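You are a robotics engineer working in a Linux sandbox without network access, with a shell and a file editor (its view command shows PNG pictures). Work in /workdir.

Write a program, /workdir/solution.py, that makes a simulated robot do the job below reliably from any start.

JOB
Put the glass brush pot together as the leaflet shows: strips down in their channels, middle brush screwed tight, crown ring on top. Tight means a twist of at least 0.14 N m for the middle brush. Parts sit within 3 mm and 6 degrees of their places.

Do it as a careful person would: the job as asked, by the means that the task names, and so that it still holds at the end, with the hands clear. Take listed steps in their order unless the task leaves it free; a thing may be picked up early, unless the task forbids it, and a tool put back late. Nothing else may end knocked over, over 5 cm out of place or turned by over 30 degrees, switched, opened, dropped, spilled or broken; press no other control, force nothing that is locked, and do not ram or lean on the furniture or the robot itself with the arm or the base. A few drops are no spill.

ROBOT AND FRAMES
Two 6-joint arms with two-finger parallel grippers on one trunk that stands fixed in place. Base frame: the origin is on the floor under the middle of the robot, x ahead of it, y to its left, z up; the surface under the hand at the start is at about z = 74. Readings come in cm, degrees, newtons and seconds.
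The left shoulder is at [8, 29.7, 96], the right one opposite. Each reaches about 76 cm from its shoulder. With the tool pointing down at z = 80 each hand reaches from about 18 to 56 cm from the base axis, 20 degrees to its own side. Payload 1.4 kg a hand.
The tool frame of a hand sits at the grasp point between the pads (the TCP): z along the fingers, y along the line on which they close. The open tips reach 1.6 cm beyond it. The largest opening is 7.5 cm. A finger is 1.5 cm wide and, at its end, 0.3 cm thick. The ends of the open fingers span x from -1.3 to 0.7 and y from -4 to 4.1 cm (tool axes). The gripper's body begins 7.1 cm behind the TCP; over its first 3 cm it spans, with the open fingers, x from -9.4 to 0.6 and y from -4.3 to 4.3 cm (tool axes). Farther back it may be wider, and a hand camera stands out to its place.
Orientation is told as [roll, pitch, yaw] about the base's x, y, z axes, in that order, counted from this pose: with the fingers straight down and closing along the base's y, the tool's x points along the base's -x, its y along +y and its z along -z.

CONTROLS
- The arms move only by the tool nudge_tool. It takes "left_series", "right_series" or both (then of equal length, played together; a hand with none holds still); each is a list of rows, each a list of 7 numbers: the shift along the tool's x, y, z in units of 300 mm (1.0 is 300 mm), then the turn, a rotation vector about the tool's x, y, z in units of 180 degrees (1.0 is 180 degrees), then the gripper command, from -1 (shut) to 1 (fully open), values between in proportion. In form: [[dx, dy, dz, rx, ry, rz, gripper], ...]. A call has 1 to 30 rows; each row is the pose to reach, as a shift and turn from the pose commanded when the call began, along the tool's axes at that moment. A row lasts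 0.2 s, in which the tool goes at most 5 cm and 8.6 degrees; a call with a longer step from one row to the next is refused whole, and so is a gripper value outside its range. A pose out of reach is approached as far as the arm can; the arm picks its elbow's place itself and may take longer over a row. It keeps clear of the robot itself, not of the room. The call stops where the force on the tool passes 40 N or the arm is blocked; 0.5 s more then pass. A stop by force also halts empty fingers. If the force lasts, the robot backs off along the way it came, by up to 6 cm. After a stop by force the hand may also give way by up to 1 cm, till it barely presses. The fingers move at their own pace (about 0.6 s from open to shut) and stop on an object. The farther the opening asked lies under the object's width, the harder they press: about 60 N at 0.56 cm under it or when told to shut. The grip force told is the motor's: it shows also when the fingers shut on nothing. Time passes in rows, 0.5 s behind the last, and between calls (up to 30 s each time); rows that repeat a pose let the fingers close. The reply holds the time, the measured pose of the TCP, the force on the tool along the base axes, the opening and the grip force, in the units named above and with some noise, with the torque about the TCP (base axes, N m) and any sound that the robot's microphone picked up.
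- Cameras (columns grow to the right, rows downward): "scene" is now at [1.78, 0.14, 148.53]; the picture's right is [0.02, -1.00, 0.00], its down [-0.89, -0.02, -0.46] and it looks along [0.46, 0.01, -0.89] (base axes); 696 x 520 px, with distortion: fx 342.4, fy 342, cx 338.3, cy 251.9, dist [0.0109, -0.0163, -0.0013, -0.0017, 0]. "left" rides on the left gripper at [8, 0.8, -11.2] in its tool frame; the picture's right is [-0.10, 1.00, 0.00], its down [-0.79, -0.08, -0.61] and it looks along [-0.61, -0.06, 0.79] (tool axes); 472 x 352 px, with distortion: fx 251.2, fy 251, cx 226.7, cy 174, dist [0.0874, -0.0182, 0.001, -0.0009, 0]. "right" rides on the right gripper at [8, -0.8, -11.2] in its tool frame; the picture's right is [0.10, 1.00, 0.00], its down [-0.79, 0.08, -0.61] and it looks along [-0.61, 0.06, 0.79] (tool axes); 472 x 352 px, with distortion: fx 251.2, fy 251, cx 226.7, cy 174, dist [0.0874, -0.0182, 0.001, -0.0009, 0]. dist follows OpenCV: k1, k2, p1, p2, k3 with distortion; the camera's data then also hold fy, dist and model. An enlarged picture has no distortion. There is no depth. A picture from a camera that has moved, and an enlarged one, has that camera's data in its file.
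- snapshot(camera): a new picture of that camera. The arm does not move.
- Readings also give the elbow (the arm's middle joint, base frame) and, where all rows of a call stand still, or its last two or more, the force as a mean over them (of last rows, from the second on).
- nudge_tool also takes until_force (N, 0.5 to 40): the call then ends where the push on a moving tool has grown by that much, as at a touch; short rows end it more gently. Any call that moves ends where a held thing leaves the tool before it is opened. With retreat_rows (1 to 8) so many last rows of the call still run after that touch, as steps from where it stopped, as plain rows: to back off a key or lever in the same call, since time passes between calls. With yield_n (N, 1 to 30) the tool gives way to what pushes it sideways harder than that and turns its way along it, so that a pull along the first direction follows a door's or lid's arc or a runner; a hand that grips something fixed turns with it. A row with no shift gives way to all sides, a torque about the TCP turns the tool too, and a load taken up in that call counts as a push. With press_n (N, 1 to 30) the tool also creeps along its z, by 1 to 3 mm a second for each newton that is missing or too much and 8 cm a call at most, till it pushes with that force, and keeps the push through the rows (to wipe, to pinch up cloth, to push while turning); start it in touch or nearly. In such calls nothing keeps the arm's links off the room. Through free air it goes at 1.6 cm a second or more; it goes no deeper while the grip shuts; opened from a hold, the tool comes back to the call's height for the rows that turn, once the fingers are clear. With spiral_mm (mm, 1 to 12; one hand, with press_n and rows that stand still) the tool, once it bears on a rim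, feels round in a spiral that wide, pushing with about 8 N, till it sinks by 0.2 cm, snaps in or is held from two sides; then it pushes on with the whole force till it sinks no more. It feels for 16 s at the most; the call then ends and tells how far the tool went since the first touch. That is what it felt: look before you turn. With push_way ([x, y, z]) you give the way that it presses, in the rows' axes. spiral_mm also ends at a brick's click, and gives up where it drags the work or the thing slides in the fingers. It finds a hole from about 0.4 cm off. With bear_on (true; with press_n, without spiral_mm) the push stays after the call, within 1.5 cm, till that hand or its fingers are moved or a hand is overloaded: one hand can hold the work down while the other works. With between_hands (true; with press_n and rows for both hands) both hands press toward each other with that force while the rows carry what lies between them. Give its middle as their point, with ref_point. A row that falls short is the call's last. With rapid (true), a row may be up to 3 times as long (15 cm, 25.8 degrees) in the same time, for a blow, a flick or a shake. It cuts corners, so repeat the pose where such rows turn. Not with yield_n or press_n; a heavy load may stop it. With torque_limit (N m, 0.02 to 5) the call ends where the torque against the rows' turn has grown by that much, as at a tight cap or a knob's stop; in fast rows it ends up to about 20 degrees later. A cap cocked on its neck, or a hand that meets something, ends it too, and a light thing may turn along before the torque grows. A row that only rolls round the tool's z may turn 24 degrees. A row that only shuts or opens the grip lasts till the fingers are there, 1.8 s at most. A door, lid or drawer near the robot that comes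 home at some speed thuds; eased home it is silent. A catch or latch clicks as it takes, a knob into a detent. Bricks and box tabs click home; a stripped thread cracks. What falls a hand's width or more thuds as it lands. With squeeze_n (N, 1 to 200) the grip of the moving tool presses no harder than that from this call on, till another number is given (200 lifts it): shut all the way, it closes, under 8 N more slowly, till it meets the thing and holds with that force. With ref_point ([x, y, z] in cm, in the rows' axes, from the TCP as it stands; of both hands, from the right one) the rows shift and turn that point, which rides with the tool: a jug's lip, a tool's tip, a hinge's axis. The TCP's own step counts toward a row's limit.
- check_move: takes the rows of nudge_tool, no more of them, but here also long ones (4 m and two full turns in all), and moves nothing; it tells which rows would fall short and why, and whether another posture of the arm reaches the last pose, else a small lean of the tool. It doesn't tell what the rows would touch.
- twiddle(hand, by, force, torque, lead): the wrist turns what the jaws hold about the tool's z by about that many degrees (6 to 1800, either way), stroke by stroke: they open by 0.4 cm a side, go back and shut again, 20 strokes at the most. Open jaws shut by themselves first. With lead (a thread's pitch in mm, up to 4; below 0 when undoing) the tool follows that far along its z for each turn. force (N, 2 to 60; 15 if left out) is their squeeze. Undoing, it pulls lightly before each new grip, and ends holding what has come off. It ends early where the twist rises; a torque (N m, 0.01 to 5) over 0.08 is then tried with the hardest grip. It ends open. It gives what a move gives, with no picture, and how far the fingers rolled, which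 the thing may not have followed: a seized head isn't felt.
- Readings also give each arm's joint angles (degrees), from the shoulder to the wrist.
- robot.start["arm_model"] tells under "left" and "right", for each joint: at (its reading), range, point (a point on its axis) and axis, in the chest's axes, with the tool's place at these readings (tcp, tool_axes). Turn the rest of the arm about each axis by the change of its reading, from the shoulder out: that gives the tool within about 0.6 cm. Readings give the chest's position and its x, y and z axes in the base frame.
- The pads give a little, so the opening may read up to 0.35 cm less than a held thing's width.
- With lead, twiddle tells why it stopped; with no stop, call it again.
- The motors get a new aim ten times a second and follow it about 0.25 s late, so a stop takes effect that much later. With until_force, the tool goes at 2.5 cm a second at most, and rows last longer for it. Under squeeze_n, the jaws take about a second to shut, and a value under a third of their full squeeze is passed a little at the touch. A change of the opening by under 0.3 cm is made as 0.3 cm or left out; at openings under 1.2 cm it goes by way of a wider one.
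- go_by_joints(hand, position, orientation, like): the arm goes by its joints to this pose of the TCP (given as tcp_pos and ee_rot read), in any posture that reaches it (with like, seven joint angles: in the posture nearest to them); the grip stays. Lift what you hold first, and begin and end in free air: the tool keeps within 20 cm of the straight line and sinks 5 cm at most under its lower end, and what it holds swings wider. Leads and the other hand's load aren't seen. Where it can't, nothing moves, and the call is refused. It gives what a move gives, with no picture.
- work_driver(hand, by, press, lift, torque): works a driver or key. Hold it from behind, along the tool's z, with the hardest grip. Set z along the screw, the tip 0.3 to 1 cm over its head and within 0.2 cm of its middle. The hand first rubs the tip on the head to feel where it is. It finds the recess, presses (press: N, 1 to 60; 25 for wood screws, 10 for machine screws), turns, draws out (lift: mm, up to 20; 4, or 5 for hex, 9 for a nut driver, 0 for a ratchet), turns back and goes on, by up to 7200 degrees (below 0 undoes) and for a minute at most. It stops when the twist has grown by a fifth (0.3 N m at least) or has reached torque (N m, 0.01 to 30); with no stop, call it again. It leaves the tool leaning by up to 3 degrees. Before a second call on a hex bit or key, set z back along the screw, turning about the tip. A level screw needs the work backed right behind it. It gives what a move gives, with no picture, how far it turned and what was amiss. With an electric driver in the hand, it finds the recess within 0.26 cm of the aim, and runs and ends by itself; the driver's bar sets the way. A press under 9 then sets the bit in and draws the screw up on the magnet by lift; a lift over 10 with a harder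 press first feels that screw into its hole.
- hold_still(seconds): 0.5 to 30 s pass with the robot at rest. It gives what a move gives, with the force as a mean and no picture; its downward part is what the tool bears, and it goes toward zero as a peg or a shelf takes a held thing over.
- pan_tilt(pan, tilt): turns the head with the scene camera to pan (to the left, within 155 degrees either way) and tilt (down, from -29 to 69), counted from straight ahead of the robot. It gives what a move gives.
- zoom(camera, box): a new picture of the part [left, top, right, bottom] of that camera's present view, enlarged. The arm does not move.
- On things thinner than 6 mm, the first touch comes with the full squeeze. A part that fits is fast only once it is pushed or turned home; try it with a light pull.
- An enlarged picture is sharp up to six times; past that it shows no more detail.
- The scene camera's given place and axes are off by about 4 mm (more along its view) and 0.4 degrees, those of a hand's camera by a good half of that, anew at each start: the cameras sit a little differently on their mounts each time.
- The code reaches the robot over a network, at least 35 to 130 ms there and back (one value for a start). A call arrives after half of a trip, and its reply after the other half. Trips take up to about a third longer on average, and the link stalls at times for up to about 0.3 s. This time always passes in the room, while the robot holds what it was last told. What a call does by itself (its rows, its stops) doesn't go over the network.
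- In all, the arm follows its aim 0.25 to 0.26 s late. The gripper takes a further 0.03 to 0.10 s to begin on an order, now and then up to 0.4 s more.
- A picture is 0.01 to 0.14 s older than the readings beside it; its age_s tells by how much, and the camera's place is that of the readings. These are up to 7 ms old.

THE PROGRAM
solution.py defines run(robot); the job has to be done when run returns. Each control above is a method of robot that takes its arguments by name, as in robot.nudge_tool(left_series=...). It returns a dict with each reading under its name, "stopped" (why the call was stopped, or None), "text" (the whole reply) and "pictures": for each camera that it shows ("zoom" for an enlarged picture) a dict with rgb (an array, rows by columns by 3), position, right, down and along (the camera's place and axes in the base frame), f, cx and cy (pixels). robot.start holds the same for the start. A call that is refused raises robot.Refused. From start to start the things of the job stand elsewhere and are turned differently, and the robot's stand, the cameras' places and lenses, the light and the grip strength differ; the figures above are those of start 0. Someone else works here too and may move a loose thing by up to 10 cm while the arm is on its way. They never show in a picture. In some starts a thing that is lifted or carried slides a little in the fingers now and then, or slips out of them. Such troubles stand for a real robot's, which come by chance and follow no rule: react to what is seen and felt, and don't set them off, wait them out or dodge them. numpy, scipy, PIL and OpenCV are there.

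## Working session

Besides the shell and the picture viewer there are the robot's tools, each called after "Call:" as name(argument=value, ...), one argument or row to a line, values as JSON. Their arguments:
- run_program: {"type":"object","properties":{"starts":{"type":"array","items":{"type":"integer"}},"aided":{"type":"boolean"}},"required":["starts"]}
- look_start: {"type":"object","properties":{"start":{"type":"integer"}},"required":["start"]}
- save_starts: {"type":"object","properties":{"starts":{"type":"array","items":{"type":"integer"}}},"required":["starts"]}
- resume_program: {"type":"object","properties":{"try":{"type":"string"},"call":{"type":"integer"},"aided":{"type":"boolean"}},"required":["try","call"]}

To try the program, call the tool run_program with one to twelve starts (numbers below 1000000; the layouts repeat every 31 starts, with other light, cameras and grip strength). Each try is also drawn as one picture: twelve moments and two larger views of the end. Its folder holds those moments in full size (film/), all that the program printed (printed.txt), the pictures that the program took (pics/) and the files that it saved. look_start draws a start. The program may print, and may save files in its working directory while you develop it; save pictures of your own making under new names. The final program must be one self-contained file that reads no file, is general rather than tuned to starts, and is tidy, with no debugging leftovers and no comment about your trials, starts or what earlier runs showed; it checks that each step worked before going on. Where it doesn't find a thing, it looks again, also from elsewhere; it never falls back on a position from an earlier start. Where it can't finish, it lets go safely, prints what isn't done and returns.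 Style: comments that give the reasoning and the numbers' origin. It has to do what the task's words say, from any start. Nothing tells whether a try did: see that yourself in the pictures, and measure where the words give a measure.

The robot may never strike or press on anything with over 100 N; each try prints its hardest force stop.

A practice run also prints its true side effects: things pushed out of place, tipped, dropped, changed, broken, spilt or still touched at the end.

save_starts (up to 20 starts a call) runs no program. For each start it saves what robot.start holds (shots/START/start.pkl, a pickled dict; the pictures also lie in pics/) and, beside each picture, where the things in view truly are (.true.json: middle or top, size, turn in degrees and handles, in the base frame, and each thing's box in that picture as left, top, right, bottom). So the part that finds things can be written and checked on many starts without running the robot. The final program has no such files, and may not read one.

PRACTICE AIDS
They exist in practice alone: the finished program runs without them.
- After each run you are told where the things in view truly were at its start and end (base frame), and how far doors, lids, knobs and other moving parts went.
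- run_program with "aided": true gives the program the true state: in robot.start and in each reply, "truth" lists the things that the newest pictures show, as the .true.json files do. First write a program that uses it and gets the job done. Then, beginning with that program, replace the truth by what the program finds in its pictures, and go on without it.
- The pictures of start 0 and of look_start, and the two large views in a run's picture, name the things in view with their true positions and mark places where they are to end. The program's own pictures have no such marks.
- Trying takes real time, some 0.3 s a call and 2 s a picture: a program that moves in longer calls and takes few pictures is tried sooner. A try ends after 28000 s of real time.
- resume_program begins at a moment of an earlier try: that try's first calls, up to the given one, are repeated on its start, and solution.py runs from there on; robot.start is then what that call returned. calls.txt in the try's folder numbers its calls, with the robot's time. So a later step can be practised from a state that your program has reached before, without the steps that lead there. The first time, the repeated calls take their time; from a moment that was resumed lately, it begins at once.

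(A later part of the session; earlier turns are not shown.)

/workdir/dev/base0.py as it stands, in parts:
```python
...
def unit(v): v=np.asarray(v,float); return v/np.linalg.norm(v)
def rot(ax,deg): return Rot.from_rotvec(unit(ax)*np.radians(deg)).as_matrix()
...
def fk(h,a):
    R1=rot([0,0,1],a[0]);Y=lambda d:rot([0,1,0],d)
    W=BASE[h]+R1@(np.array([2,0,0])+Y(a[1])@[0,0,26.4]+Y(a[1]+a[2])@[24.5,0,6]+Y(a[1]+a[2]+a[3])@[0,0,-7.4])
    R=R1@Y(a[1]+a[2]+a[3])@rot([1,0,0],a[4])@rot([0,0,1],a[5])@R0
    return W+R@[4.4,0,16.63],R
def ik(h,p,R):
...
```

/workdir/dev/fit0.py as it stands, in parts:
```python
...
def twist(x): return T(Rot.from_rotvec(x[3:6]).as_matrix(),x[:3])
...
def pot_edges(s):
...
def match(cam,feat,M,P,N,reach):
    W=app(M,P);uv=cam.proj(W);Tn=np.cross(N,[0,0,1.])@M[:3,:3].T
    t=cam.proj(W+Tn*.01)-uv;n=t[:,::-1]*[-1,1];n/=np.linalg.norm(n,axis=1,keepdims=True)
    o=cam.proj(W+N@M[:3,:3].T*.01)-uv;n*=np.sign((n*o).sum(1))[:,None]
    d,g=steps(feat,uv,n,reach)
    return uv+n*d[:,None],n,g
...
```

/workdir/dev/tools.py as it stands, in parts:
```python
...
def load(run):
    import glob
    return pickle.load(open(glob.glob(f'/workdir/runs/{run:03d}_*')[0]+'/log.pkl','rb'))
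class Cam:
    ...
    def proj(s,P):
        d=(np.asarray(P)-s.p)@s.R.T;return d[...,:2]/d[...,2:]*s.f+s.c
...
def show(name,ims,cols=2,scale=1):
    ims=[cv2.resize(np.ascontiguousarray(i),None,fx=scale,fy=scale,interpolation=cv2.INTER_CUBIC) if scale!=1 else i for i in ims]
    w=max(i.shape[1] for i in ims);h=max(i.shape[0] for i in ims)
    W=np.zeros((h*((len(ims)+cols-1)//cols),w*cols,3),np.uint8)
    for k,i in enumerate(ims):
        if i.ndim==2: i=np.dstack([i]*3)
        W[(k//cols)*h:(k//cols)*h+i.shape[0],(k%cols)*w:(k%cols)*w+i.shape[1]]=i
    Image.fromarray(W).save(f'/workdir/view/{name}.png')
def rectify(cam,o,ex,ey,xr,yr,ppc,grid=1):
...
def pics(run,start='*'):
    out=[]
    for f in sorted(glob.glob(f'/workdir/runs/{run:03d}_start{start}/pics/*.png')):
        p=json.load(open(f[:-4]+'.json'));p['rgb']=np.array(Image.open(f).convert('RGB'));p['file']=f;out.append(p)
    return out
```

View /workdir/view/a.png

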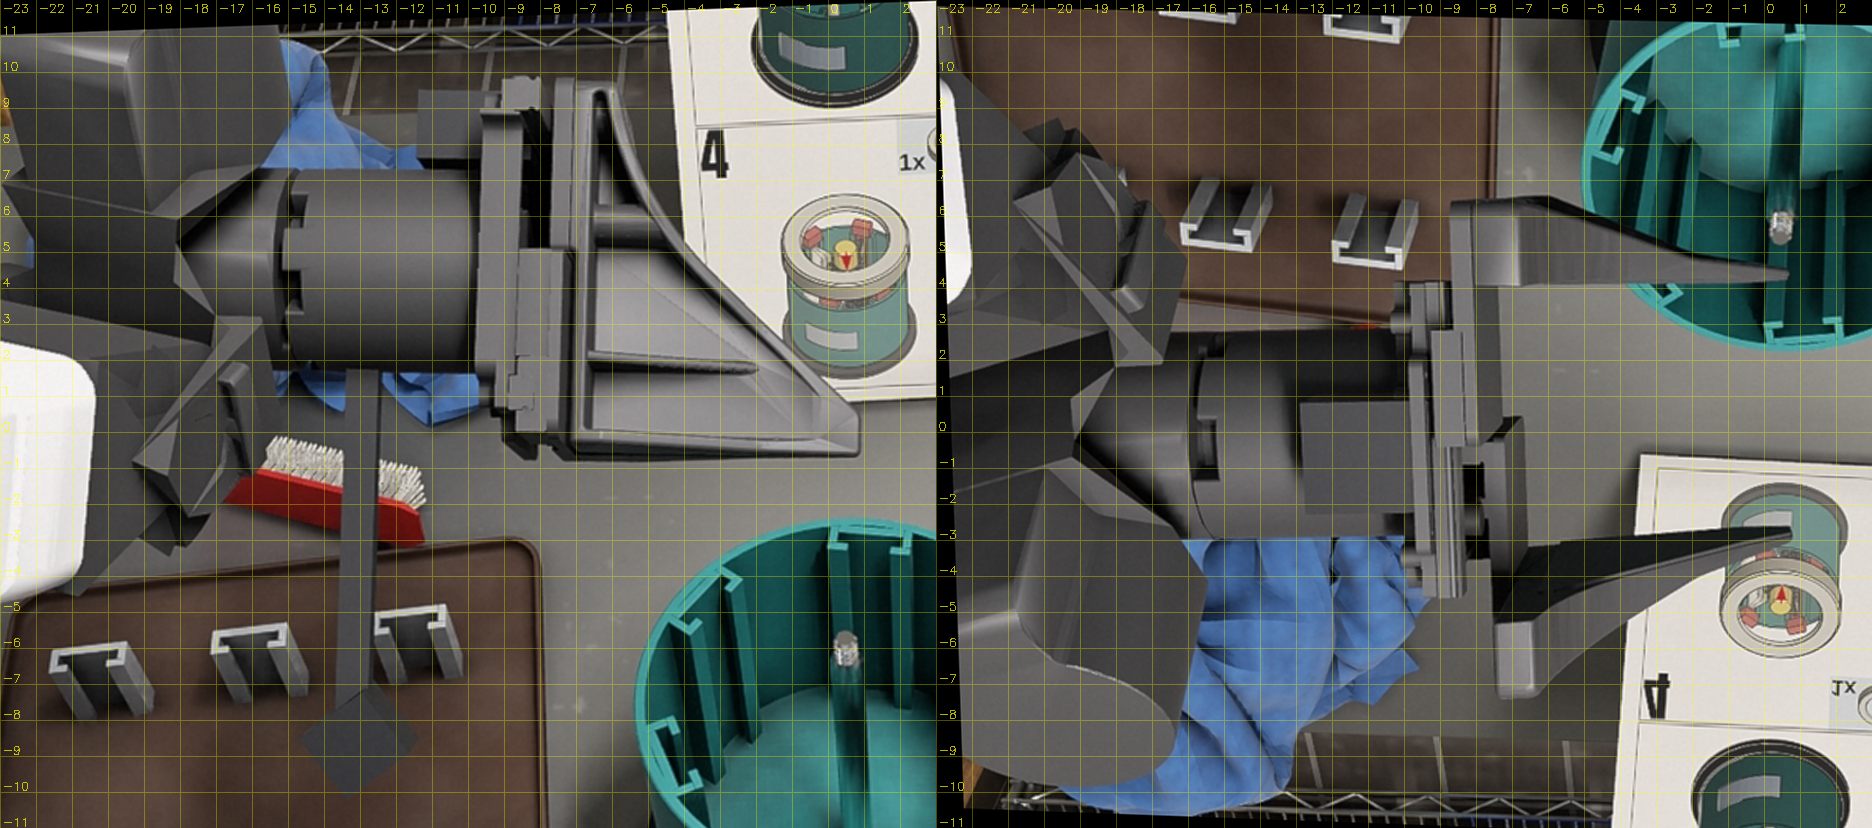

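```bash
cd /workdir; cat > t.py <<'E'
from dev.fit0 import *
import time
s=np.array([7.8,7.4,7.0,6.5,6.2,1.25,1.57,.8]);P,N=pot_edges(s)
def topfeat2(c):
    f=cv2.GaussianBlur(c.rgb.astype(np.float32),(0,0),.7)
    return np.minimum(f[...,1],f[...,2])-f[...,0]+.25*f[...,1]*(np.minimum(f[...,1],f[...,2])-f[...,0]>15)
def gn(c,feat,M,M0,Info,reaches):
    for reach in reaches:
        tg,n,g=match(c,feat,M,P,N,reach);k=g>8
        for it in range(2):
            W=app(M,P);d=(W-c.p)@c.R.T;r=((c.proj(W)-tg)*n).sum(1)
            gw=np.c_[n,-(n*d[:,:2]).sum(1)/d[:,2]]*(c.f/d[:,2:])@c.R
            go=gw@M[:3,:3];J=np.c_[go,np.cross(P,go)]
            sg=max(reach/4,.5);w=k/(1+(r/sg)**2)/sg**2/6
            D=np.linalg.inv(M0)@M;e=np.r_[D[:3,3],Rot.from_matrix(D[:3,:3]).as_rotvec()]
            M=M@twist(-np.linalg.solve(J.T@(J*w[:,None])+Info,J.T@(w*r)+Info@e))
    return M,(k&(abs(r)<max(.7,reach/3))).mean()
rng=np.random.default_rng(0)
res={}
for st,pot,yaw in ((0,[41.4,1.9,86.8],83),(3,[47.1,.8,86.8],101)):
    Z=[p for p in pics(7,st) if 'zoom' in p['file']][1:45]
    Mt=T(rot([0,0,1],yaw-90),pot);res[st]=[];prev=np.eye(4)
    for i,p in enumerate(Z):
        c=Cam(p);h='left' if i<22 else 'right';sg=1 if h=='left' else -1
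        right=unit([-0.0975*sg,0.995,0]);al=unit([-0.609,-0.06*sg,0.791]);Cm=T(np.array([right,np.cross(al,right),al]).T,[8,.8*sg,-11.2])
        H=T(c.R.T,c.p)@np.linalg.inv(Cm);feat=topfeat2(c);fb=cv2.GaussianBlur(feat,(0,0),1.5)
        cand=[];Info=np.diag([1/2**2]*3+[1/.1**2]*3)
        for k in range(40):
            M=H@twist(rng.normal(0,1,6)*[.4,.4,.4,.04,.04,.06])@np.linalg.inv(H)@Mt
            M,q=gn(c,fb,M,Mt,Info,[24,16,12,8,5,3]);cand.append((q,k,M))
            if q>.8: break
        M=max(cand)[2];M,q=gn(c,feat,M,M,Info*.1,[4,3,2,2,2])
        Ht=Mt@np.linalg.inv(M)@H;E=np.linalg.inv(H)@Ht;a=ik(h,H[:3,3],H[:3,:3]);at=ik(h,Ht[:3,3],Ht[:3,:3])
        print(st,h[0],i,k,round(q,2),a.round(),E[:3,3],Rot.from_matrix(E[:3,:3]).as_rotvec(degrees=True).round(1),(at-a).round(1) if at is not None else None)
        res[st].append((h,q,H,Ht,a))
pickle.dump(res,open('dev/cal.pkl','wb'))
E
time python3 t.py
```

```text
0 l 0 0 0.72 [-33.   0.  11. -39.  -5.  21.] [0.41 0.21 0.  ] [-1.2  0.7 -6.6] [ 0.5 -0.3  0.7  0.8  0.6  6.1]
0 l 1 39 0.62 [-38.  18.  -6. -29.  -6. -76.] [ 0.63 -0.89  0.1 ] [ 0.9  0.7 -7. ] [0.6 0.  0.5 0.6 0.3 6.3]
0 l 2 0 0.7 [-56.   5.  13. -40.  21. -91.] [ 0.19 -1.16  0.32] [ 1.5  0.4 -6. ] [0.4 0.1 0.5 0.8 0.2 6.1]
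0 l 3 1 0.7 [-56.   4.  13. -40.  21. -91.] [ 0.19 -1.13  0.34] [ 1.5  0.5 -6. ] [0.4 0.2 0.5 0.8 0.3 6.2]
0 l 4 0 0.72 [-56.   5.  14. -40.  21. -91.] [-0.05 -1.1   0.32] [ 1.3  0.3 -5.7] [0.1 0.2 0.6 0.6 0.3 6.2]
0 l 5 1 0.81 [-34.  21. -19. -16.  -4.  44.] [0.11 0.17 0.15] [-1.3  0.4 -6.6] [ 0.3 -0.2  0.7  0.7  0.5  6.2]
0 l 6 1 0.8 [-34.   7.  10. -43.  -2.  68.] [-0.16  0.34  0.14] [-1.4 -0.1 -6.5] [ 0.5 -0.1  0.6  0.9  0.3  6. ]
0 l 7 2 0.83 [-33.  25. -23. -13.  -3.  85.] [-0.47  0.08  0.22] [-1.3 -0.6 -6.8] [ 0.4 -0.1  0.5  0.8  0.5  6.3]
0 l 8 0 0.76 [-33.  26. -24. -12.  -4.  86.] [-0.46  0.08  0.19] [-1.3 -0.6 -6.9] [ 0.4 -0.   0.4  1.   0.6  6.4]
0 l 9 1 0.83 [-33.  26. -23. -13.  -4.  85.] [-0.39  0.08  0.25] [-1.3 -0.5 -6.7] [ 0.3 -0.   0.6  0.8  0.5  6.3]
0 l 10 0 0.76 [-33.   8.  10. -41.  -2.  98.] [-0.47  0.15  0.19] [-1.4 -0.9 -6.5] [0.3 0.  0.3 1.2 0.5 6.2]
0 l 11 39 0.63 [-23.   6.  13. -43. -27. -63.] [ 0.75 -0.7  -0.18] [ 0.4  0.6 -7.2] [ 0.9 -0.1  0.6  0.7 -0.   5.9]
0 l 12 0 0.83 [-47.  24. -19. -15.  17.  94.] [-0.31  0.13  0.41] [-1.6 -0.8 -6.4] [0.2 0.2 0.4 1.1 0.6 6.7]
0 l 13 3 0.83 [-47.  23. -18. -15.  17.  94.] [-0.26  0.14  0.41] [-1.6 -0.9 -6.3] [0.1 0.3 0.3 1.2 0.6 6.7]
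0 l 14 0 0.83 [-47.  24. -19. -15.  17.  94.] [-0.16  0.12  0.4 ] [-1.6 -0.8 -6.2] [0.  0.3 0.3 1.2 0.5 6.7]
0 l 15 0 0.69 [-57.  10.   4. -33.  25. -31.] [ 0.71 -0.61  0.32] [ 0.1  1.5 -6.1] [ 0.4 -0.   0.9  0.4  0.5  6.3]
0 l 16 0 0.71 [ -44.   -7.   29.  -54.    5. -109.] [-0.02 -1.2   0.14] [ 1.3 -0.3 -6.2] [ 0.5 -0.   0.4  1.  -0.1  5.9]
0 l 17 0 0.59 [-38.  24. -17. -22.  -5. -36.] [ 0.68 -0.31  0.06] [ 0.1  1.4 -6.7] [0.5 0.2 0.1 0.9 0.5 6. ]
0 l 18 0 0.64 [-37.  25. -18. -22.  -5. -36.] [ 0.68 -0.33  0.08] [ 0.   1.3 -7. ] [0.5 0.2 0.2 0.8 0.6 6.4]
0 l 19 1 0.6 [-37.  25. -18. -22.  -5. -36.] [ 0.59 -0.52  0.22] [ 0.1  1.5 -6.7] [0.2 0.2 0.4 0.7 0.7 6.4]
0 l 20 1 0.73 [-34.  -0.  12. -40.  -4.  26.] [0.41 0.15 0.06] [-1.2  0.7 -6.4] [ 0.3 -0.2  0.6  0.8  0.5  6. ]
0 l 21 0 0.77 [-21.  12.   3. -32. -21.  72.] [-0.33  0.14 -0.03] [-1.  -0.2 -6.9] [ 0.6 -0.1  0.5  0.9  0.3  5.9]
0 r 22 0 0.93 [ 22.  -4.  41. -76.  28. -93.] [-0.15  0.23  0.02] [-1.2 -1.2  1.5] [ 0.4 -0.8  1.1 -1.7 -1.6 -2.4]
0 r 23 0 0.93 [ 38. -18.  47. -75.   3. -95.] [-0.13  0.32 -0.09] [-1.6 -1.1  1.9] [ 0.6 -1.   1.1 -1.6 -1.7 -2.3]
0 r 24 0 0.97 [ 12.  -4.  40. -71.  43. -77.] [-0.09  0.15  0.15] [-0.5 -1.3  1.2] [ 0.5 -0.7  0.8 -1.5 -1.5 -2.4]
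0 r 25 0 0.96 [ 12.  -3.  40. -71.  43. -77.] [0.   0.15 0.16] [-0.5 -1.3  0.9] [ 0.6 -0.8  0.8 -1.4 -1.5 -2.3]
0 r 26 0 0.97 [ 12.  -3.  40. -71.  43. -77.] [-0.16  0.14  0.12] [-0.6 -1.4  1.3] [ 0.4 -0.7  0.9 -1.5 -1.5 -2.5]
0 r 27 0 0.89 [  36.   10.    7.  -40.    5. -106.] [-0.07  0.33  0.24] [-1.8 -1.2  2. ] [ 0.6 -0.7  1.5 -2.2 -1.9 -2.7]
0 r 28 1 0.9 [ 52.  -5.  25. -54. -16. -77.] [0.09 0.44 0.09] [-1.2 -2.1  2.3] [ 1.3 -0.5  1.2 -2.  -2.5 -3. ]
0 r 29 0 0.91 [ 35.   7.   8. -44.  11.   6.] [-0.25  0.57  0.27] [ 1.8 -1.5  1.7] [ 1.6 -1.   1.6 -2.6 -2.5 -3.5]
0 r 30 0 0.92 [ 35.   7.   8. -44.  12.   6.] [-0.24  0.66  0.3 ] [ 1.7 -1.5  1.6] [ 1.8 -1.   1.7 -2.6 -2.5 -3.5]
0 r 31 2 0.91 [ 34.   8.   8. -44.  11.   6.] [-0.21  0.43  0.29] [ 2.  -1.4  1.9] [ 1.4 -0.9  1.7 -2.6 -2.6 -3.5]
0 r 32 0 0.97 [ 59.  15.  -1. -33. -22.  78.] [-0.73  0.43  0.04] [2.2 1.4 2.7] [ 1.8 -1.1  3.3 -3.5 -2.5 -3.8]
0 r 33 0 0.94 [ 33.   5.  13. -48.  16.  54.] [-0.42  0.53  0.23] [2.2 0.3 1.4] [ 1.8 -1.5  2.5 -3.  -2.5 -3.5]
0 r 34 0 0.97 [ 54.  -4.  23. -52. -15.  67.] [-0.54  0.51 -0.05] [2.4 0.8 2.4] [ 2.1 -0.9  2.5 -3.1 -2.9 -3.6]
0 r 35 0 0.98 [ 54.  -4.  23. -53. -16.  67.] [-0.7   0.53 -0.13] [2.4 0.6 2.1] [ 2.3 -1.   2.5 -3.  -2.8 -3.5]
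0 r 36 3 0.99 [ 54.  -4.  23. -53. -16.  67.] [-0.56  0.51 -0.1 ] [2.5 0.8 2.3] [ 2.2 -1.   2.5 -3.  -2.9 -3.6]
0 r 37 0 0.93 [ 22.  28. -17. -22.  34.  42.] [-0.15  0.35  0.46] [2.2 0.2 1.3] [ 1.3 -1.8  2.9 -3.4 -2.1 -3.7]
0 r 38 0 0.94 [ 17.  26. -13. -21.  36. -43.] [-0.15  0.21  0.63] [ 0.5 -2.   1.2] [ 1.  -0.8  1.5 -2.7 -1.9 -3.1]
0 r 39 0 0.96 [ 37.  11.   7. -45.  14.  76.] [-0.35  0.44  0.19] [2.  1.2 1.9] [ 1.5 -1.6  3.  -3.3 -2.4 -3.6]
0 r 40 0 0.95 [ 37.  11.   8. -45.  14.  77.] [-0.54  0.47  0.21] [2.  1.1 1.6] [ 1.8 -1.7  3.  -3.4 -2.4 -3.6]
0 r 41 0 0.96 [ 37.  11.   7. -44.  14.  76.] [-0.45  0.52  0.3 ] [1.8 1.4 1.8] [ 1.8 -1.5  3.  -3.3 -2.6 -3.7]
0 r 42 0 0.96 [ 35.  20. -19. -18.  11.  55.] [-0.51  0.42  0.37] [2.4 0.3 1.9] [ 1.7 -1.7  3.3 -3.6 -2.2 -3.8]
0 r 43 0 0.96 [ 66.  23.  -4. -34. -36.  33.] [-0.65  0.91 -0.03] [ 2.9 -0.3  2.8] [ 1.9 -0.2  2.5 -3.2 -2.8 -3.7]
3 l 0 0 0.97 [-31.  12.  -2. -37.  -5.  22.] [-0.13 -0.35  0.27] [ 0.5 -1.1  0.4] [-0.5 -0.4  1.1 -2.   0.2  0.2]
3 l 1 1 0.82 [-35.  32. -26. -22.  -6. -76.] [-0.6  -0.08  0.49] [-1.3 -0.8  0.1] [-0.7 -1.3  3.3 -3.5 -0.2  0.7]
3 l 2 0 0.89 [-50.  16.  -0. -39.  20. -93.] [-0.89  0.    0.38] [-1.1 -0.6 -0.1] [-0.8 -0.3  2.  -2.5 -0.3  0.5]
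3 l 3 1 0.88 [-51.  15.   1. -39.  21. -93.] [-0.77  0.04  0.36] [-1.2 -0.6 -0.2] [-0.7 -0.4  1.9 -2.5 -0.4  0.5]
3 l 4 2 0.87 [-50.  15.   1. -39.  20. -94.] [-1.06  0.04  0.31] [-1.2 -0.7  0.1] [-1.1 -0.4  2.  -2.5 -0.3  0.5]
3 l 5 0 0.97 [-31.  37. -43.  -8.  -4.  44.] [-0.03 -0.24  0.45] [ 1.  -0.6  0.4] [-0.2 -1.2  3.1 -3.  -0.2 -0.1]
3 l 6 0 0.96 [-31.  18.  -3. -40.  -2.  68.] [-0.03 -0.02  0.28] [ 1.1 -0.   0.3] [ 0.2 -0.5  1.6 -2.2 -0.5 -0.5]
3 l 7 0 0.97 [-31.  19.  -4. -38.  -2.  99.] [0.   0.17 0.2 ] [1.  0.6 0.3] [ 0.2 -0.9  2.3 -2.4 -0.5 -0.4]
3 l 8 0 0.96 [-31.  18.  -3. -38.  -2.  99.] [-0.15  0.11  0.18] [0.9 0.6 0.1] [ 0.4 -0.9  2.1 -2.3 -0.5 -0.4]
3 l 9 0 0.97 [-31.  19.  -4. -37.  -2.  99.] [0.06 0.21 0.24] [0.9 0.7 0.4] [ 0.1 -0.9  2.4 -2.4 -0.5 -0.4]
3 l 10 1 0.95 [-22.  17.   1. -43. -26. -60.] [-0.59 -0.17  0.28] [-1.  -1.1  0.8] [-0.8 -1.1  1.9 -2.7 -0.1  0.6]
3 l 11 1 0.95 [-52.  20.  -9. -32.  24. -34.] [-0.71 -0.56  0.39] [-0.4 -1.1 -0.2] [-0.8  0.1  1.2 -2.2 -0.   0.5]
3 l 12 4 0.95 [ -40.    4.   18.  -55.    4. -110.] [-0.8   0.12  0.17] [-1.5 -0.2  0.3] [-1.  -0.9  2.3 -2.6 -0.1  0.5]
3 l 13 2 0.95 [ -40.    3.   18.  -55.    4. -110.] [-0.72  0.1   0.16] [-1.5 -0.1  0.2] [-0.9 -0.9  2.3 -2.7 -0.1  0.5]
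3 l 14 1 0.91 [ -40.    3.   19.  -55.    3. -110.] [-0.92  0.19  0.2 ] [-1.5 -0.3  0.4] [-1.2 -0.8  2.2 -2.6 -0.2  0.5]
3 l 15 0 0.86 [-35.  39. -41. -14.  -5. -36.] [-0.6  -0.36  0.54] [-0.5 -1.3  0.4] [-0.8 -1.1  3.  -3.3 -0.1  0.5]
3 l 16 0 0.96 [-32.  11.  -0. -39.  -4.  27.] [-0.13 -0.31  0.24] [ 0.8 -0.9  0.6] [-0.3 -0.3  0.9 -1.8 -0.2 -0.2]
3 l 17 0 0.99 [-20.  22. -11. -30. -21.  74.] [-0.06  0.09  0.23] [1.3 0.2 0.7] [ 0.2 -0.9  2.3 -2.6 -0.6 -0.5]
3 l 18 0 0.97 [-20.  23. -12. -30. -20.  74.] [-0.22  0.05  0.12] [1.4 0.  0.4] [ 0.4 -1.   2.3 -2.6 -0.5 -0.3]
3 l 19 0 0.98 [-20.  23. -11. -29. -21.  74.] [-0.07  0.08  0.28] [1.2 0.2 0.7] [ 0.2 -0.8  2.3 -2.6 -0.6 -0.4]
3 l 20 0 0.99 [-39. -10.  40. -76.   3. -84.] [-0.71 -0.01  0.1 ] [-1.3 -0.8  0.4] [-1.1 -0.4  1.4 -2.3  0.2  0.3]
3 l 21 1 0.98 [-63.   2.  34. -73.  41. -69.] [-0.84 -0.23  0.16] [-0.9 -0.8 -0.1] [-0.9  0.7  0.8 -2.4  0.2  0.1]
3 r 22 0 0.96 [  31.   18.   -3.  -38.    5. -107.] [-0.04 -0.32  0.78] [ 0.2 -3.3 -1. ] [ 1.5  1.  -0.5  0.7 -3.6 -0.3]
3 r 23 1 0.93 [ 46.   3.  17. -54. -16. -75.] [ 0.   -0.4   0.59] [ 1.5 -2.6 -1.3] [ 1.1  1.   0.   0.1 -3.5  0.1]
3 r 24 0 0.92 [ 30.  16.  -2. -42.  11.   6.] [ 0.29 -0.18  0.51] [ 2.6  1.2 -0.9] [ 1.1  0.7  0.   0.  -3.2  0. ]
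3 r 25 0 0.91 [ 30.  15.  -1. -43.  11.   6.] [ 0.22 -0.14  0.5 ] [ 2.5  1.  -1. ] [ 1.2  0.7 -0.1 -0.  -3.1  0.1]
3 r 26 0 0.93 [ 30.  16.  -2. -42.  11.   6.] [ 0.31 -0.37  0.51] [ 2.6  1.2 -0.6] [ 0.8  0.8 -0.   0.1 -3.1  0. ]
3 r 27 1 0.99 [ 52.  23. -11. -32. -21.  80.] [ 0.14 -0.19  0.1 ] [-0.2  2.6 -1.3] [ 0.6  1.2 -1.   0.7 -2.7  0.4]
3 r 28 36 0.89 [ 29.  13.   3. -46.  16.  54.] [0.3  0.03 0.49] [ 0.8  2.7 -0.8] [ 1.2  0.9 -0.2  0.1 -3.2 -0. ]
3 r 29 1 0.98 [ 48.   4.  15. -53. -15.  68.] [ 0.19 -0.04  0.27] [ 0.2  2.5 -1.3] [ 0.7  1.2 -0.4  0.2 -2.7  0.5]
3 r 30 2 1.0 [ 48.   4.  15. -53. -15.  68.] [ 0.06 -0.05  0.19] [ 0.2  2.4 -1.5] [ 0.9  1.2 -0.6  0.3 -2.8  0.5]
3 r 31 0 0.99 [ 48.   4.  15. -53. -15.  68.] [ 0.22 -0.06  0.24] [ 0.1  2.5 -1.3] [ 0.6  1.2 -0.5  0.3 -2.7  0.5]
3 r 32 39 0.89 [ 18.  37. -31. -18.  34.  40.] [ 0.34 -0.22  0.62] [ 1.3  2.6 -0.4] [ 1.   1.  -0.7  0.4 -2.8 -0.1]
3 r 33 0 0.97 [ 14.  35. -26. -19.  36. -46.] [ 0.01 -0.4   1.01] [ 2.9 -1.4 -0.4] [ 1.4  0.4  0.1 -0.1 -3.3 -0.5]
3 r 34 0 0.99 [ 32.  20.  -4. -42.  14.  76.] [0.32 0.01 0.46] [-0.5  2.7 -0.6] [ 0.8  1.3 -0.9  0.6 -2.8  0.1]
3 r 35 1 0.99 [ 33.  19.  -3. -43.  13.  76.] [0.16 0.05 0.47] [-0.5  2.6 -0.9] [ 1.   1.2 -0.8  0.6 -2.9  0.2]
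3 r 36 0 0.99 [ 32.  20.  -3. -42.  14.  76.] [0.29 0.04 0.45] [-0.5  2.9 -0.6] [ 1.   1.2 -0.8  0.6 -3.1 -0.1]
3 r 37 0 0.99 [ 31.  31. -34. -14.  11.  55.] [ 0.13 -0.07  0.4 ] [ 0.7  2.6 -1. ] [ 1.   1.  -0.6  0.5 -2.8  0.2]
3 r 38 0 0.99 [ 59.  31. -16. -32. -36.  36.] [-0.11 -0.26 -0.06] [ 2.2  1.7 -1.7] [ 0.7  1.1 -0.7  0.3 -3.   0.8]
3 r 39 2 0.96 [ 34.  25. -18. -30.   3. -28.] [ 0.19 -0.22  0.59] [ 3.  -0.6 -1.1] [ 1.2  0.7 -0.   0.2 -3.4  0. ]
3 r 40 0 0.96 [ 33.  24. -17. -30.   4. -28.] [ 0.18 -0.22  0.52] [ 2.9 -0.6 -1.1] [ 1.2  0.6 -0.   0.2 -3.3  0. ]
3 r 41 0 0.96 [ 33.  25. -17. -30.   4. -28.] [ 0.14 -0.33  0.56] [ 3.  -0.6 -0.9] [ 1.   0.6  0.   0.2 -3.4 -0. ]
3 r 42 2 0.96 [ 14.  12.  12. -51.  35. -14.] [ 0.25 -0.51  0.75] [ 2.9  0.2 -0.1] [ 1.2  0.5  0.3 -0.4 -3.3 -0.6]
3 r 43 0 0.95 [ 53.  19.  -9. -32. -26. -21.] [ 0.04 -0.14  0.24] [ 2.8 -0.8 -1.6] [ 1.   0.7  0.1  0.  -3.3  0.4]
real	0m15.132s
user	0m12.425s
sys	0m2.777s
```

```bash
cd /workdir; cat > t.py <<'E'
from dev.fit0 import *
res=pickle.load(open('dev/cal.pkl','rb'))
def lever(h,a):
    # rough gravity torques (arbitrary masses at elbow, wrist, hand)
    Y=lambda d:rot([0,1,0],d)
    e=Y(a[1])@[0,0,26.4];w=e+Y(a[1]+a[2])@[24.5,0,6];Rw=Y(a[1]+a[2]+a[3]);W=w+Rw@[0,0,-7.4];R=Rw@rot([1,0,0],a[4])
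    g=W+R@[0,0,-7]
    t2=(1.0*e[0]+.6*w[0]+.5*W[0]+.8*g[0])*.1;t3=(.6*(w-e)[0]+.5*(W-e)[0]+.8*(g-e)[0])*.1;t4=(.5*(W-w)[0]+.8*(g-w)[0])*.1
    t5=np.cross(g-W,[0,0,-.08])@Rw[:,0]
    return np.array([t2,t3,t4,t5])
for st in res:
  for h in ('left','right'):
    D=[d for d in res[st] if d[0]==h]
    for name,use in (('joints',[1,0,0,0]),('j+mount',[1,1,0,0]),('j+m+sag',[1,1,1,0]),('j+m+world',[1,1,0,1]),('all',[1,1,1,1])):
        sd=np.r_[np.array([1,1,1,3,3,3.])*use[0],np.array([.25]*3+[.005]*3)*use[1],np.array([.2,.2,.5,.5])*use[2],np.array([.1]*3+[.003]*3)*use[3]]
        def r(x,raw=False):
            p=x*sd;o=[]
            for _,q,H,Ht,a in D:
                b=a+p[:6];b[1:5]+=p[12:16]*lever(h,a);pp,R=fk(h,b);W0=T(np.eye(3),[45,0,87]);E=np.linalg.inv(W0@twist(p[16:])@np.linalg.inv(W0)@T(R,pp)@twist(p[6:12]))@Ht
                o.append(np.r_[E[:3,3],Rot.from_matrix(E[:3,:3]).as_rotvec(degrees=True)])
            o=np.array(o)
            return o if raw else np.r_[(o/[.07,.07,.07,.15,.15,.15]).ravel(),x]
        o=least_squares(r,np.zeros(22));p=o.x*sd
        print(st,h,name,r(o.x,1).std(0),p[:6],p[6:9],np.degrees(p[9:12]),p[12:16],p[16:19],np.degrees(p[19:]))
E
time python3 t.py
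```

```text
0 left joints [0.1  0.06 0.08 0.14 0.13 0.17] [0.43 0.04 0.51 0.79 0.37 6.16] [0. 0. 0.] [0. 0. 0.] [0. 0. 0. 0.] [0. 0. 0.] [0. 0. 0.]
0 left j+mount [0.07 0.05 0.08 0.14 0.13 0.17] [0.44 0.23 0.79 0.35 0.31 6.1 ] [ 0.    0.06 -0.25] [-0.11 -0.16 -0.06] [0. 0. 0. 0.] [0. 0. 0.] [0. 0. 0.]
0 left j+m+sag [0.07 0.05 0.08 0.14 0.13 0.17] [0.45 0.39 0.91 0.38 0.31 6.1 ] [ 0.01  0.06 -0.27] [-0.1  -0.16 -0.06] [-0.02 -0.02 -0.15  0.01] [0. 0. 0.] [0. 0. 0.]
0 left j+m+world [0.06 0.04 0.04 0.08 0.12 0.13] [ 0.75  0.33  0.58  0.51 -0.25  6.07] [ 0.    0.07 -0.25] [-0.13 -0.15 -0.06] [ 0. -0. -0.  0.] [ 0.02  0.04 -0.01] [ 0.41 -0.4  -0.09]
0 left all [0.06 0.04 0.04 0.08 0.12 0.13] [ 0.75  0.3   0.33  0.53 -0.26  6.07] [ 0.    0.08 -0.24] [-0.13 -0.15 -0.06] [0.01 0.04 0.03 0.01] [ 0.02  0.04 -0.01] [ 0.41 -0.41 -0.09]
0 right joints [0.11 0.15 0.18 0.22 0.23 0.21] [ 1.27 -0.9   1.83 -2.61 -2.06 -3.16] [0. 0. 0.] [0. 0. 0.] [0. 0. 0. 0.] [0. 0. 0.] [0. 0. 0.]
0 right j+mount [0.12 0.12 0.12 0.18 0.21 0.21] [ 1.07 -0.76  2.18 -3.1  -1.95 -2.91] [-0.21  0.35 -0.23] [ 0.16  0.03 -0.01] [0. 0. 0. 0.] [0. 0. 0.] [0. 0. 0.]
0 right j+m+sag [0.11 0.1  0.1  0.18 0.19 0.2 ] [ 1.09 -1.25  0.21 -2.89 -2.   -2.93] [-0.24  0.32 -0.24] [ 0.22 -0.05 -0.01] [ 0.08  0.37 -0.29 -0.58] [0. 0. 0.] [0. 0. 0.]
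0 right j+m+world [0.07 0.06 0.06 0.09 0.1  0.14] [ 0.64  0.1   0.91 -2.26 -1.25 -2.93] [-0.21  0.25  0.01] [ 0.2  -0.03  0.  ] [-0. -0. -0. -0.] [-0.25 -0.18  0.2 ] [-0.28 -0.77  0.  ]
0 right all [0.06 0.06 0.04 0.07 0.1  0.14] [ 0.65 -0.53  0.41 -2.14 -1.27 -2.92] [-0.23  0.24 -0.04] [ 0.24 -0.07  0.  ] [ 0.07  0.09  0.12 -0.37] [-0.19 -0.13  0.08] [-0.29 -0.75 -0.01]
3 left joints [0.13 0.14 0.11 0.19 0.12 0.18] [-0.38 -0.56  1.8  -2.42 -0.41  0.  ] [0. 0. 0.] [0. 0. 0.] [0. 0. 0. 0.] [0. 0. 0.] [0. 0. 0.]
3 left j+mount [0.13 0.11 0.11 0.2  0.12 0.17] [-0.34 -0.88  1.89 -2.14 -0.42 -0.01] [-0.39  0.05  0.14] [-0.11 -0.09 -0.  ] [0. 0. 0. 0.] [0. 0. 0.] [0. 0. 0.]
3 left j+m+sag [0.12 0.09 0.1  0.22 0.14 0.18] [-0.34 -1.05  2.73 -1.95 -0.42 -0.02] [-0.39  0.03  0.15] [-0.08 -0.08 -0.  ] [ 0.02 -0.15 -0.33  0.34] [0. 0. 0.] [0. 0. 0.]
3 left j+m+world [0.08 0.04 0.05 0.09 0.08 0.12] [ 0.12  0.18  0.23 -1.31 -1.06 -0.4 ] [-0.35  0.01  0.18] [-0.21 -0.12  0.  ] [ 0. -0.  0. -0.] [-0.34  0.15 -0.06] [ 0.19 -0.48  0.23]
3 left all [0.08 0.04 0.04 0.09 0.08 0.12] [ 0.15 -0.43  0.34 -1.2  -1.09 -0.42] [-0.36  0.01  0.19] [-0.2  -0.12  0.  ] [ 0.06 -0.01  0.19  0.27] [-0.24  0.07 -0.09] [ 0.15 -0.57  0.23]
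3 right joints [0.1  0.1  0.07 0.14 0.12 0.15] [ 0.99  0.94 -0.37  0.35 -3.06  0.17] [0. 0. 0.] [0. 0. 0.] [0. 0. 0. 0.] [0. 0. 0.] [0. 0. 0.]
3 right j+mount [0.07 0.08 0.06 0.09 0.11 0.13] [ 1.04  0.84 -0.78  0.99 -3.12  0.11] [ 0.04 -0.05  0.26] [ 0.02 -0.26  0.  ] [0. 0. 0. 0.] [0. 0. 0.] [0. 0. 0.]
3 right j+m+sag [0.06 0.07 0.05 0.1  0.12 0.14] [ 1.06  1.34 -1.05  0.88 -3.14  0.09] [ 0.04 -0.05  0.24] [ 0.03 -0.26  0.  ] [-0.06  0.04  0.16 -0.1 ] [0. 0. 0.] [0. 0. 0.]
3 right j+m+world [0.05 0.05 0.04 0.06 0.09 0.13] [ 0.87  0.4   0.05  0.62 -2.84  0.18] [ 0.05 -0.08  0.14] [ 0.01 -0.28  0.01] [-0. -0. -0.  0.] [0.19 0.18 0.01] [-0.22 -0.16 -0.04]
3 right all [0.05 0.05 0.04 0.07 0.09 0.13] [ 0.89  0.65 -0.23  0.58 -2.86  0.16] [ 0.05 -0.08  0.16] [ 0.02 -0.27  0.01] [-0.02  0.03  0.06 -0.08] [0.15 0.14 0.01] [-0.22 -0.13 -0.03]
real	0m43.663s
user	0m43.693s
sys	0m0.145s
```

```bash
cd /workdir; cat > t.py <<'E'
from dev.fit0 import *
L=load(6)
def R_(yaw): return rot([0,0,1],yaw)
c=Cam(L[4]['pic']);R=R_(-172+90)
a=rectify(c,[29.8,33.4,77.2],R[:,0],R[:,1],(-8,8),(-3,3),110,.5)
c=Cam(L[3]['pic']);R=R_(-112+90)
b=rectify(c,[24.8,14.1,77.0],R[:,0],R[:,1],(-8,8),(-3,3),110,.5)
show('a',[a,b],1)
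E
time python3 t.py
```

```text
real	0m16.358s
user	0m2.523s
sys	0m13.944s
```

View /workdir/view/a.png

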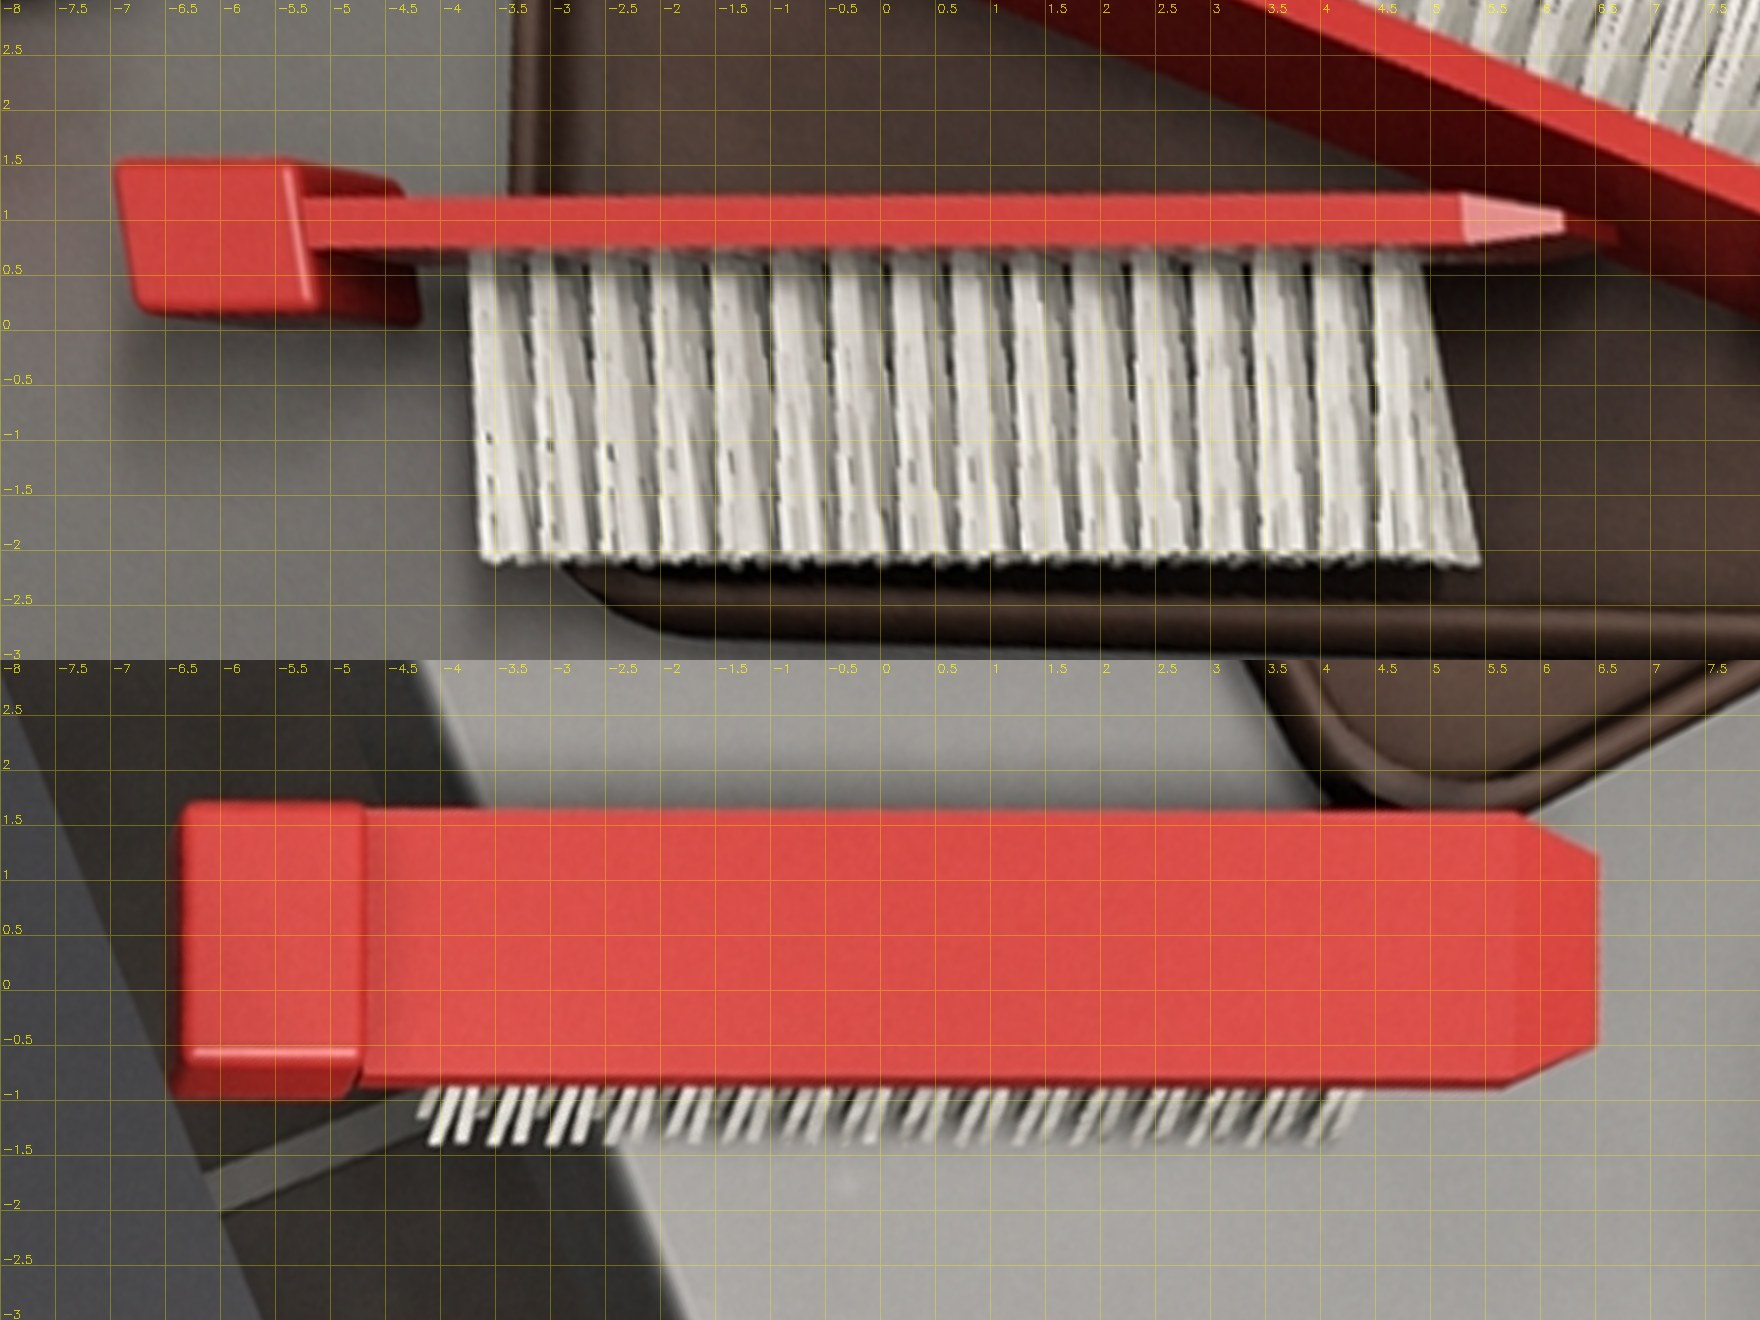

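```bash
cd /workdir; cat > t.py <<'E'
from dev.fit0 import *
sz={}
ims=[]
for s in range(21):
    st=pickle.load(open(f'shots/{s}/start.pkl','rb'))
    for c in ['scene','left','right']:
        for t in json.load(open(f'shots/{s}/pics/000_{c}.true.json'))['things']: sz.setdefault(t['name'],set()).add(tuple(t['size']))
    print(s,st['left_tcp_pos'],st['left_ee_rot'],st['right_tcp_pos'],st['right_ee_rot'],st['head pan, tilt'],st['pictures']['scene']['f'])
    if s in (0,2,13,9):
        c=Cam(st['pictures']['scene'])
        ims+=[rectify(c,[0,0,74],[0,-1,0],[1,0,0],(-90,90),(-10,110),3.6,10),rectify(c,[0,0,0],[0,-1,0],[1,0,0],(-90,0),(-10,110),3.6,10)]
print(sz)
show('a',[np.hstack(ims[i:i+2]) for i in range(0,8,2)],2)
E
time python3 t.py
```

```text
0 [30.41, 25.04, 99.1] [-0.3, 0.1, 0.0] [27.09, 0.35, 99.08] [0.4, 0.6, 0.2] [1.2, 62.8] 342.4
1 [27.78, 43.85, 101.61] [0.6, -0.1, 0.2] [32.35, -22.54, 99.04] [0.0, 0.2, -0.1] [-15.9, 59.3] 315.1
2 [27.12, 44.87, 98.84] [0.8, -0.1, 0.1] [30.74, -12.81, 99.02] [0.2, 0.2, 0.2] [-12.5, 62.4] 366.2
3 [23.03, 49.48, 102.24] [0.9, 0.1, 0.1] [26.77, -5.45, 99.04] [0.0, -0.1, 0.0] [9.3, 61.1] 369.5
4 [26.74, 28.93, 101.15] [-0.2, 0.3, 0.0] [27.19, -1.18, 99.04] [0.1, 0.2, 0.1] [1.6, 62.9] 381.0
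5 [31.16, 24.16, 99.07] [-0.1, 0.2, 0.0] [27.11, -2.88, 99.0] [0.2, 0.3, 0.0] [6.5, 61.6] 337.6
6 [34.0, 29.72, 98.94] [-0.3, 0.9, 0.0] [26.7, -5.23, 99.06] [0.3, 0.2, 0.1] [7.9, 60.7] 341.7
7 [30.09, 25.6, 99.06] [0.2, 0.0, 0.0] [26.68, -5.52, 99.06] [0.2, 0.2, 0.0] [4.7, 57.3] 302.6
8 [25.5, 9.78, 102.73] [-0.2, 0.1, 0.0] [30.99, -12.26, 99.04] [-0.4, 0.1, 0.1] [-10.9, 61.0] 319.0
9 [24.43, 48.24, 99.02] [0.8, 0.1, 0.1] [25.32, -9.9, 101.91] [0.4, 0.3, 0.0] [7.3, 58.9] 323.7
10 [30.95, 12.34, 99.11] [-0.3, 0.0, -0.2] [30.72, -13.59, 99.22] [0.2, -0.6, -0.1] [-4.2, 59.5] 330.8
11 [32.91, 22.09, 99.04] [0.6, -0.1, 0.1] [25.91, -8.53, 99.06] [0.4, 0.0, 0.0] [-0.7, 60.3] 333.3
12 [30.41, 13.57, 99.05] [-0.2, 0.2, -0.2] [30.93, -12.62, 99.06] [0.5, -0.3, 0.0] [-5.8, 57.8] 310.9
13 [26.66, 5.76, 99.12] [-0.3, 0.0, -0.1] [29.74, -15.0, 99.06] [0.3, 0.1, 0.0] [-10.7, 63.2] 367.9
14 [24.74, 48.14, 98.95] [0.8, 0.0, 0.0] [30.7, -13.06, 99.05] [-0.3, 0.1, 0.1] [-4.8, 51.4] 357.1
15 [30.33, 13.87, 98.98] [1.0, 0.5, -0.1] [26.38, -6.82, 99.06] [-0.1, 0.1, 0.2] [-0.3, 62.7] 337.3
16 [23.65, 48.93, 98.91] [0.8, 0.2, 0.0] [28.09, -43.19, 98.93] [-0.7, 0.2, 0.0] [-9.3, 56.5] 335.6
17 [30.51, 13.33, 99.08] [-0.3, 0.1, -0.1] [24.72, -47.9, 99.01] [-0.8, 0.0, -0.1] [-10.3, 59.1] 314.2
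18 [26.49, 46.19, 98.98] [0.9, 0.0, 0.1] [30.14, -14.12, 99.06] [0.2, 0.2, 0.1] [-9.8, 48.3] 321.1
19 [29.67, 25.88, 99.01] [0.4, 0.9, 0.0] [26.62, -6.72, 99.21] [0.2, -0.5, 0.1] [2.5, 63.4] 340.8
20 [31.5, 11.03, 99.11] [-0.7, -0.2, -0.2] [29.49, -15.22, 99.0] [-0.2, 0.8, 0.0] [-1.6, 58.7] 348.7
{'brush pot': {(17.6, 17.6, 16.3)}, 'brush strip': {(2.4, 3.4, 13.0)}, 'crown ring': {(16.6, 16.6, 3.1)}, 'middle brush': {(5.2, 4.9, 15.4)}, 'strip tray': {(24.0, 28.0, 4.4)}, 'ring tray': {(24.0, 28.0, 5.4)}, 'brush pot leaflet': {(42.0, 19.3, 26.5)}}
real	0m2.964s
user	0m2.169s
sys	0m0.804s
```

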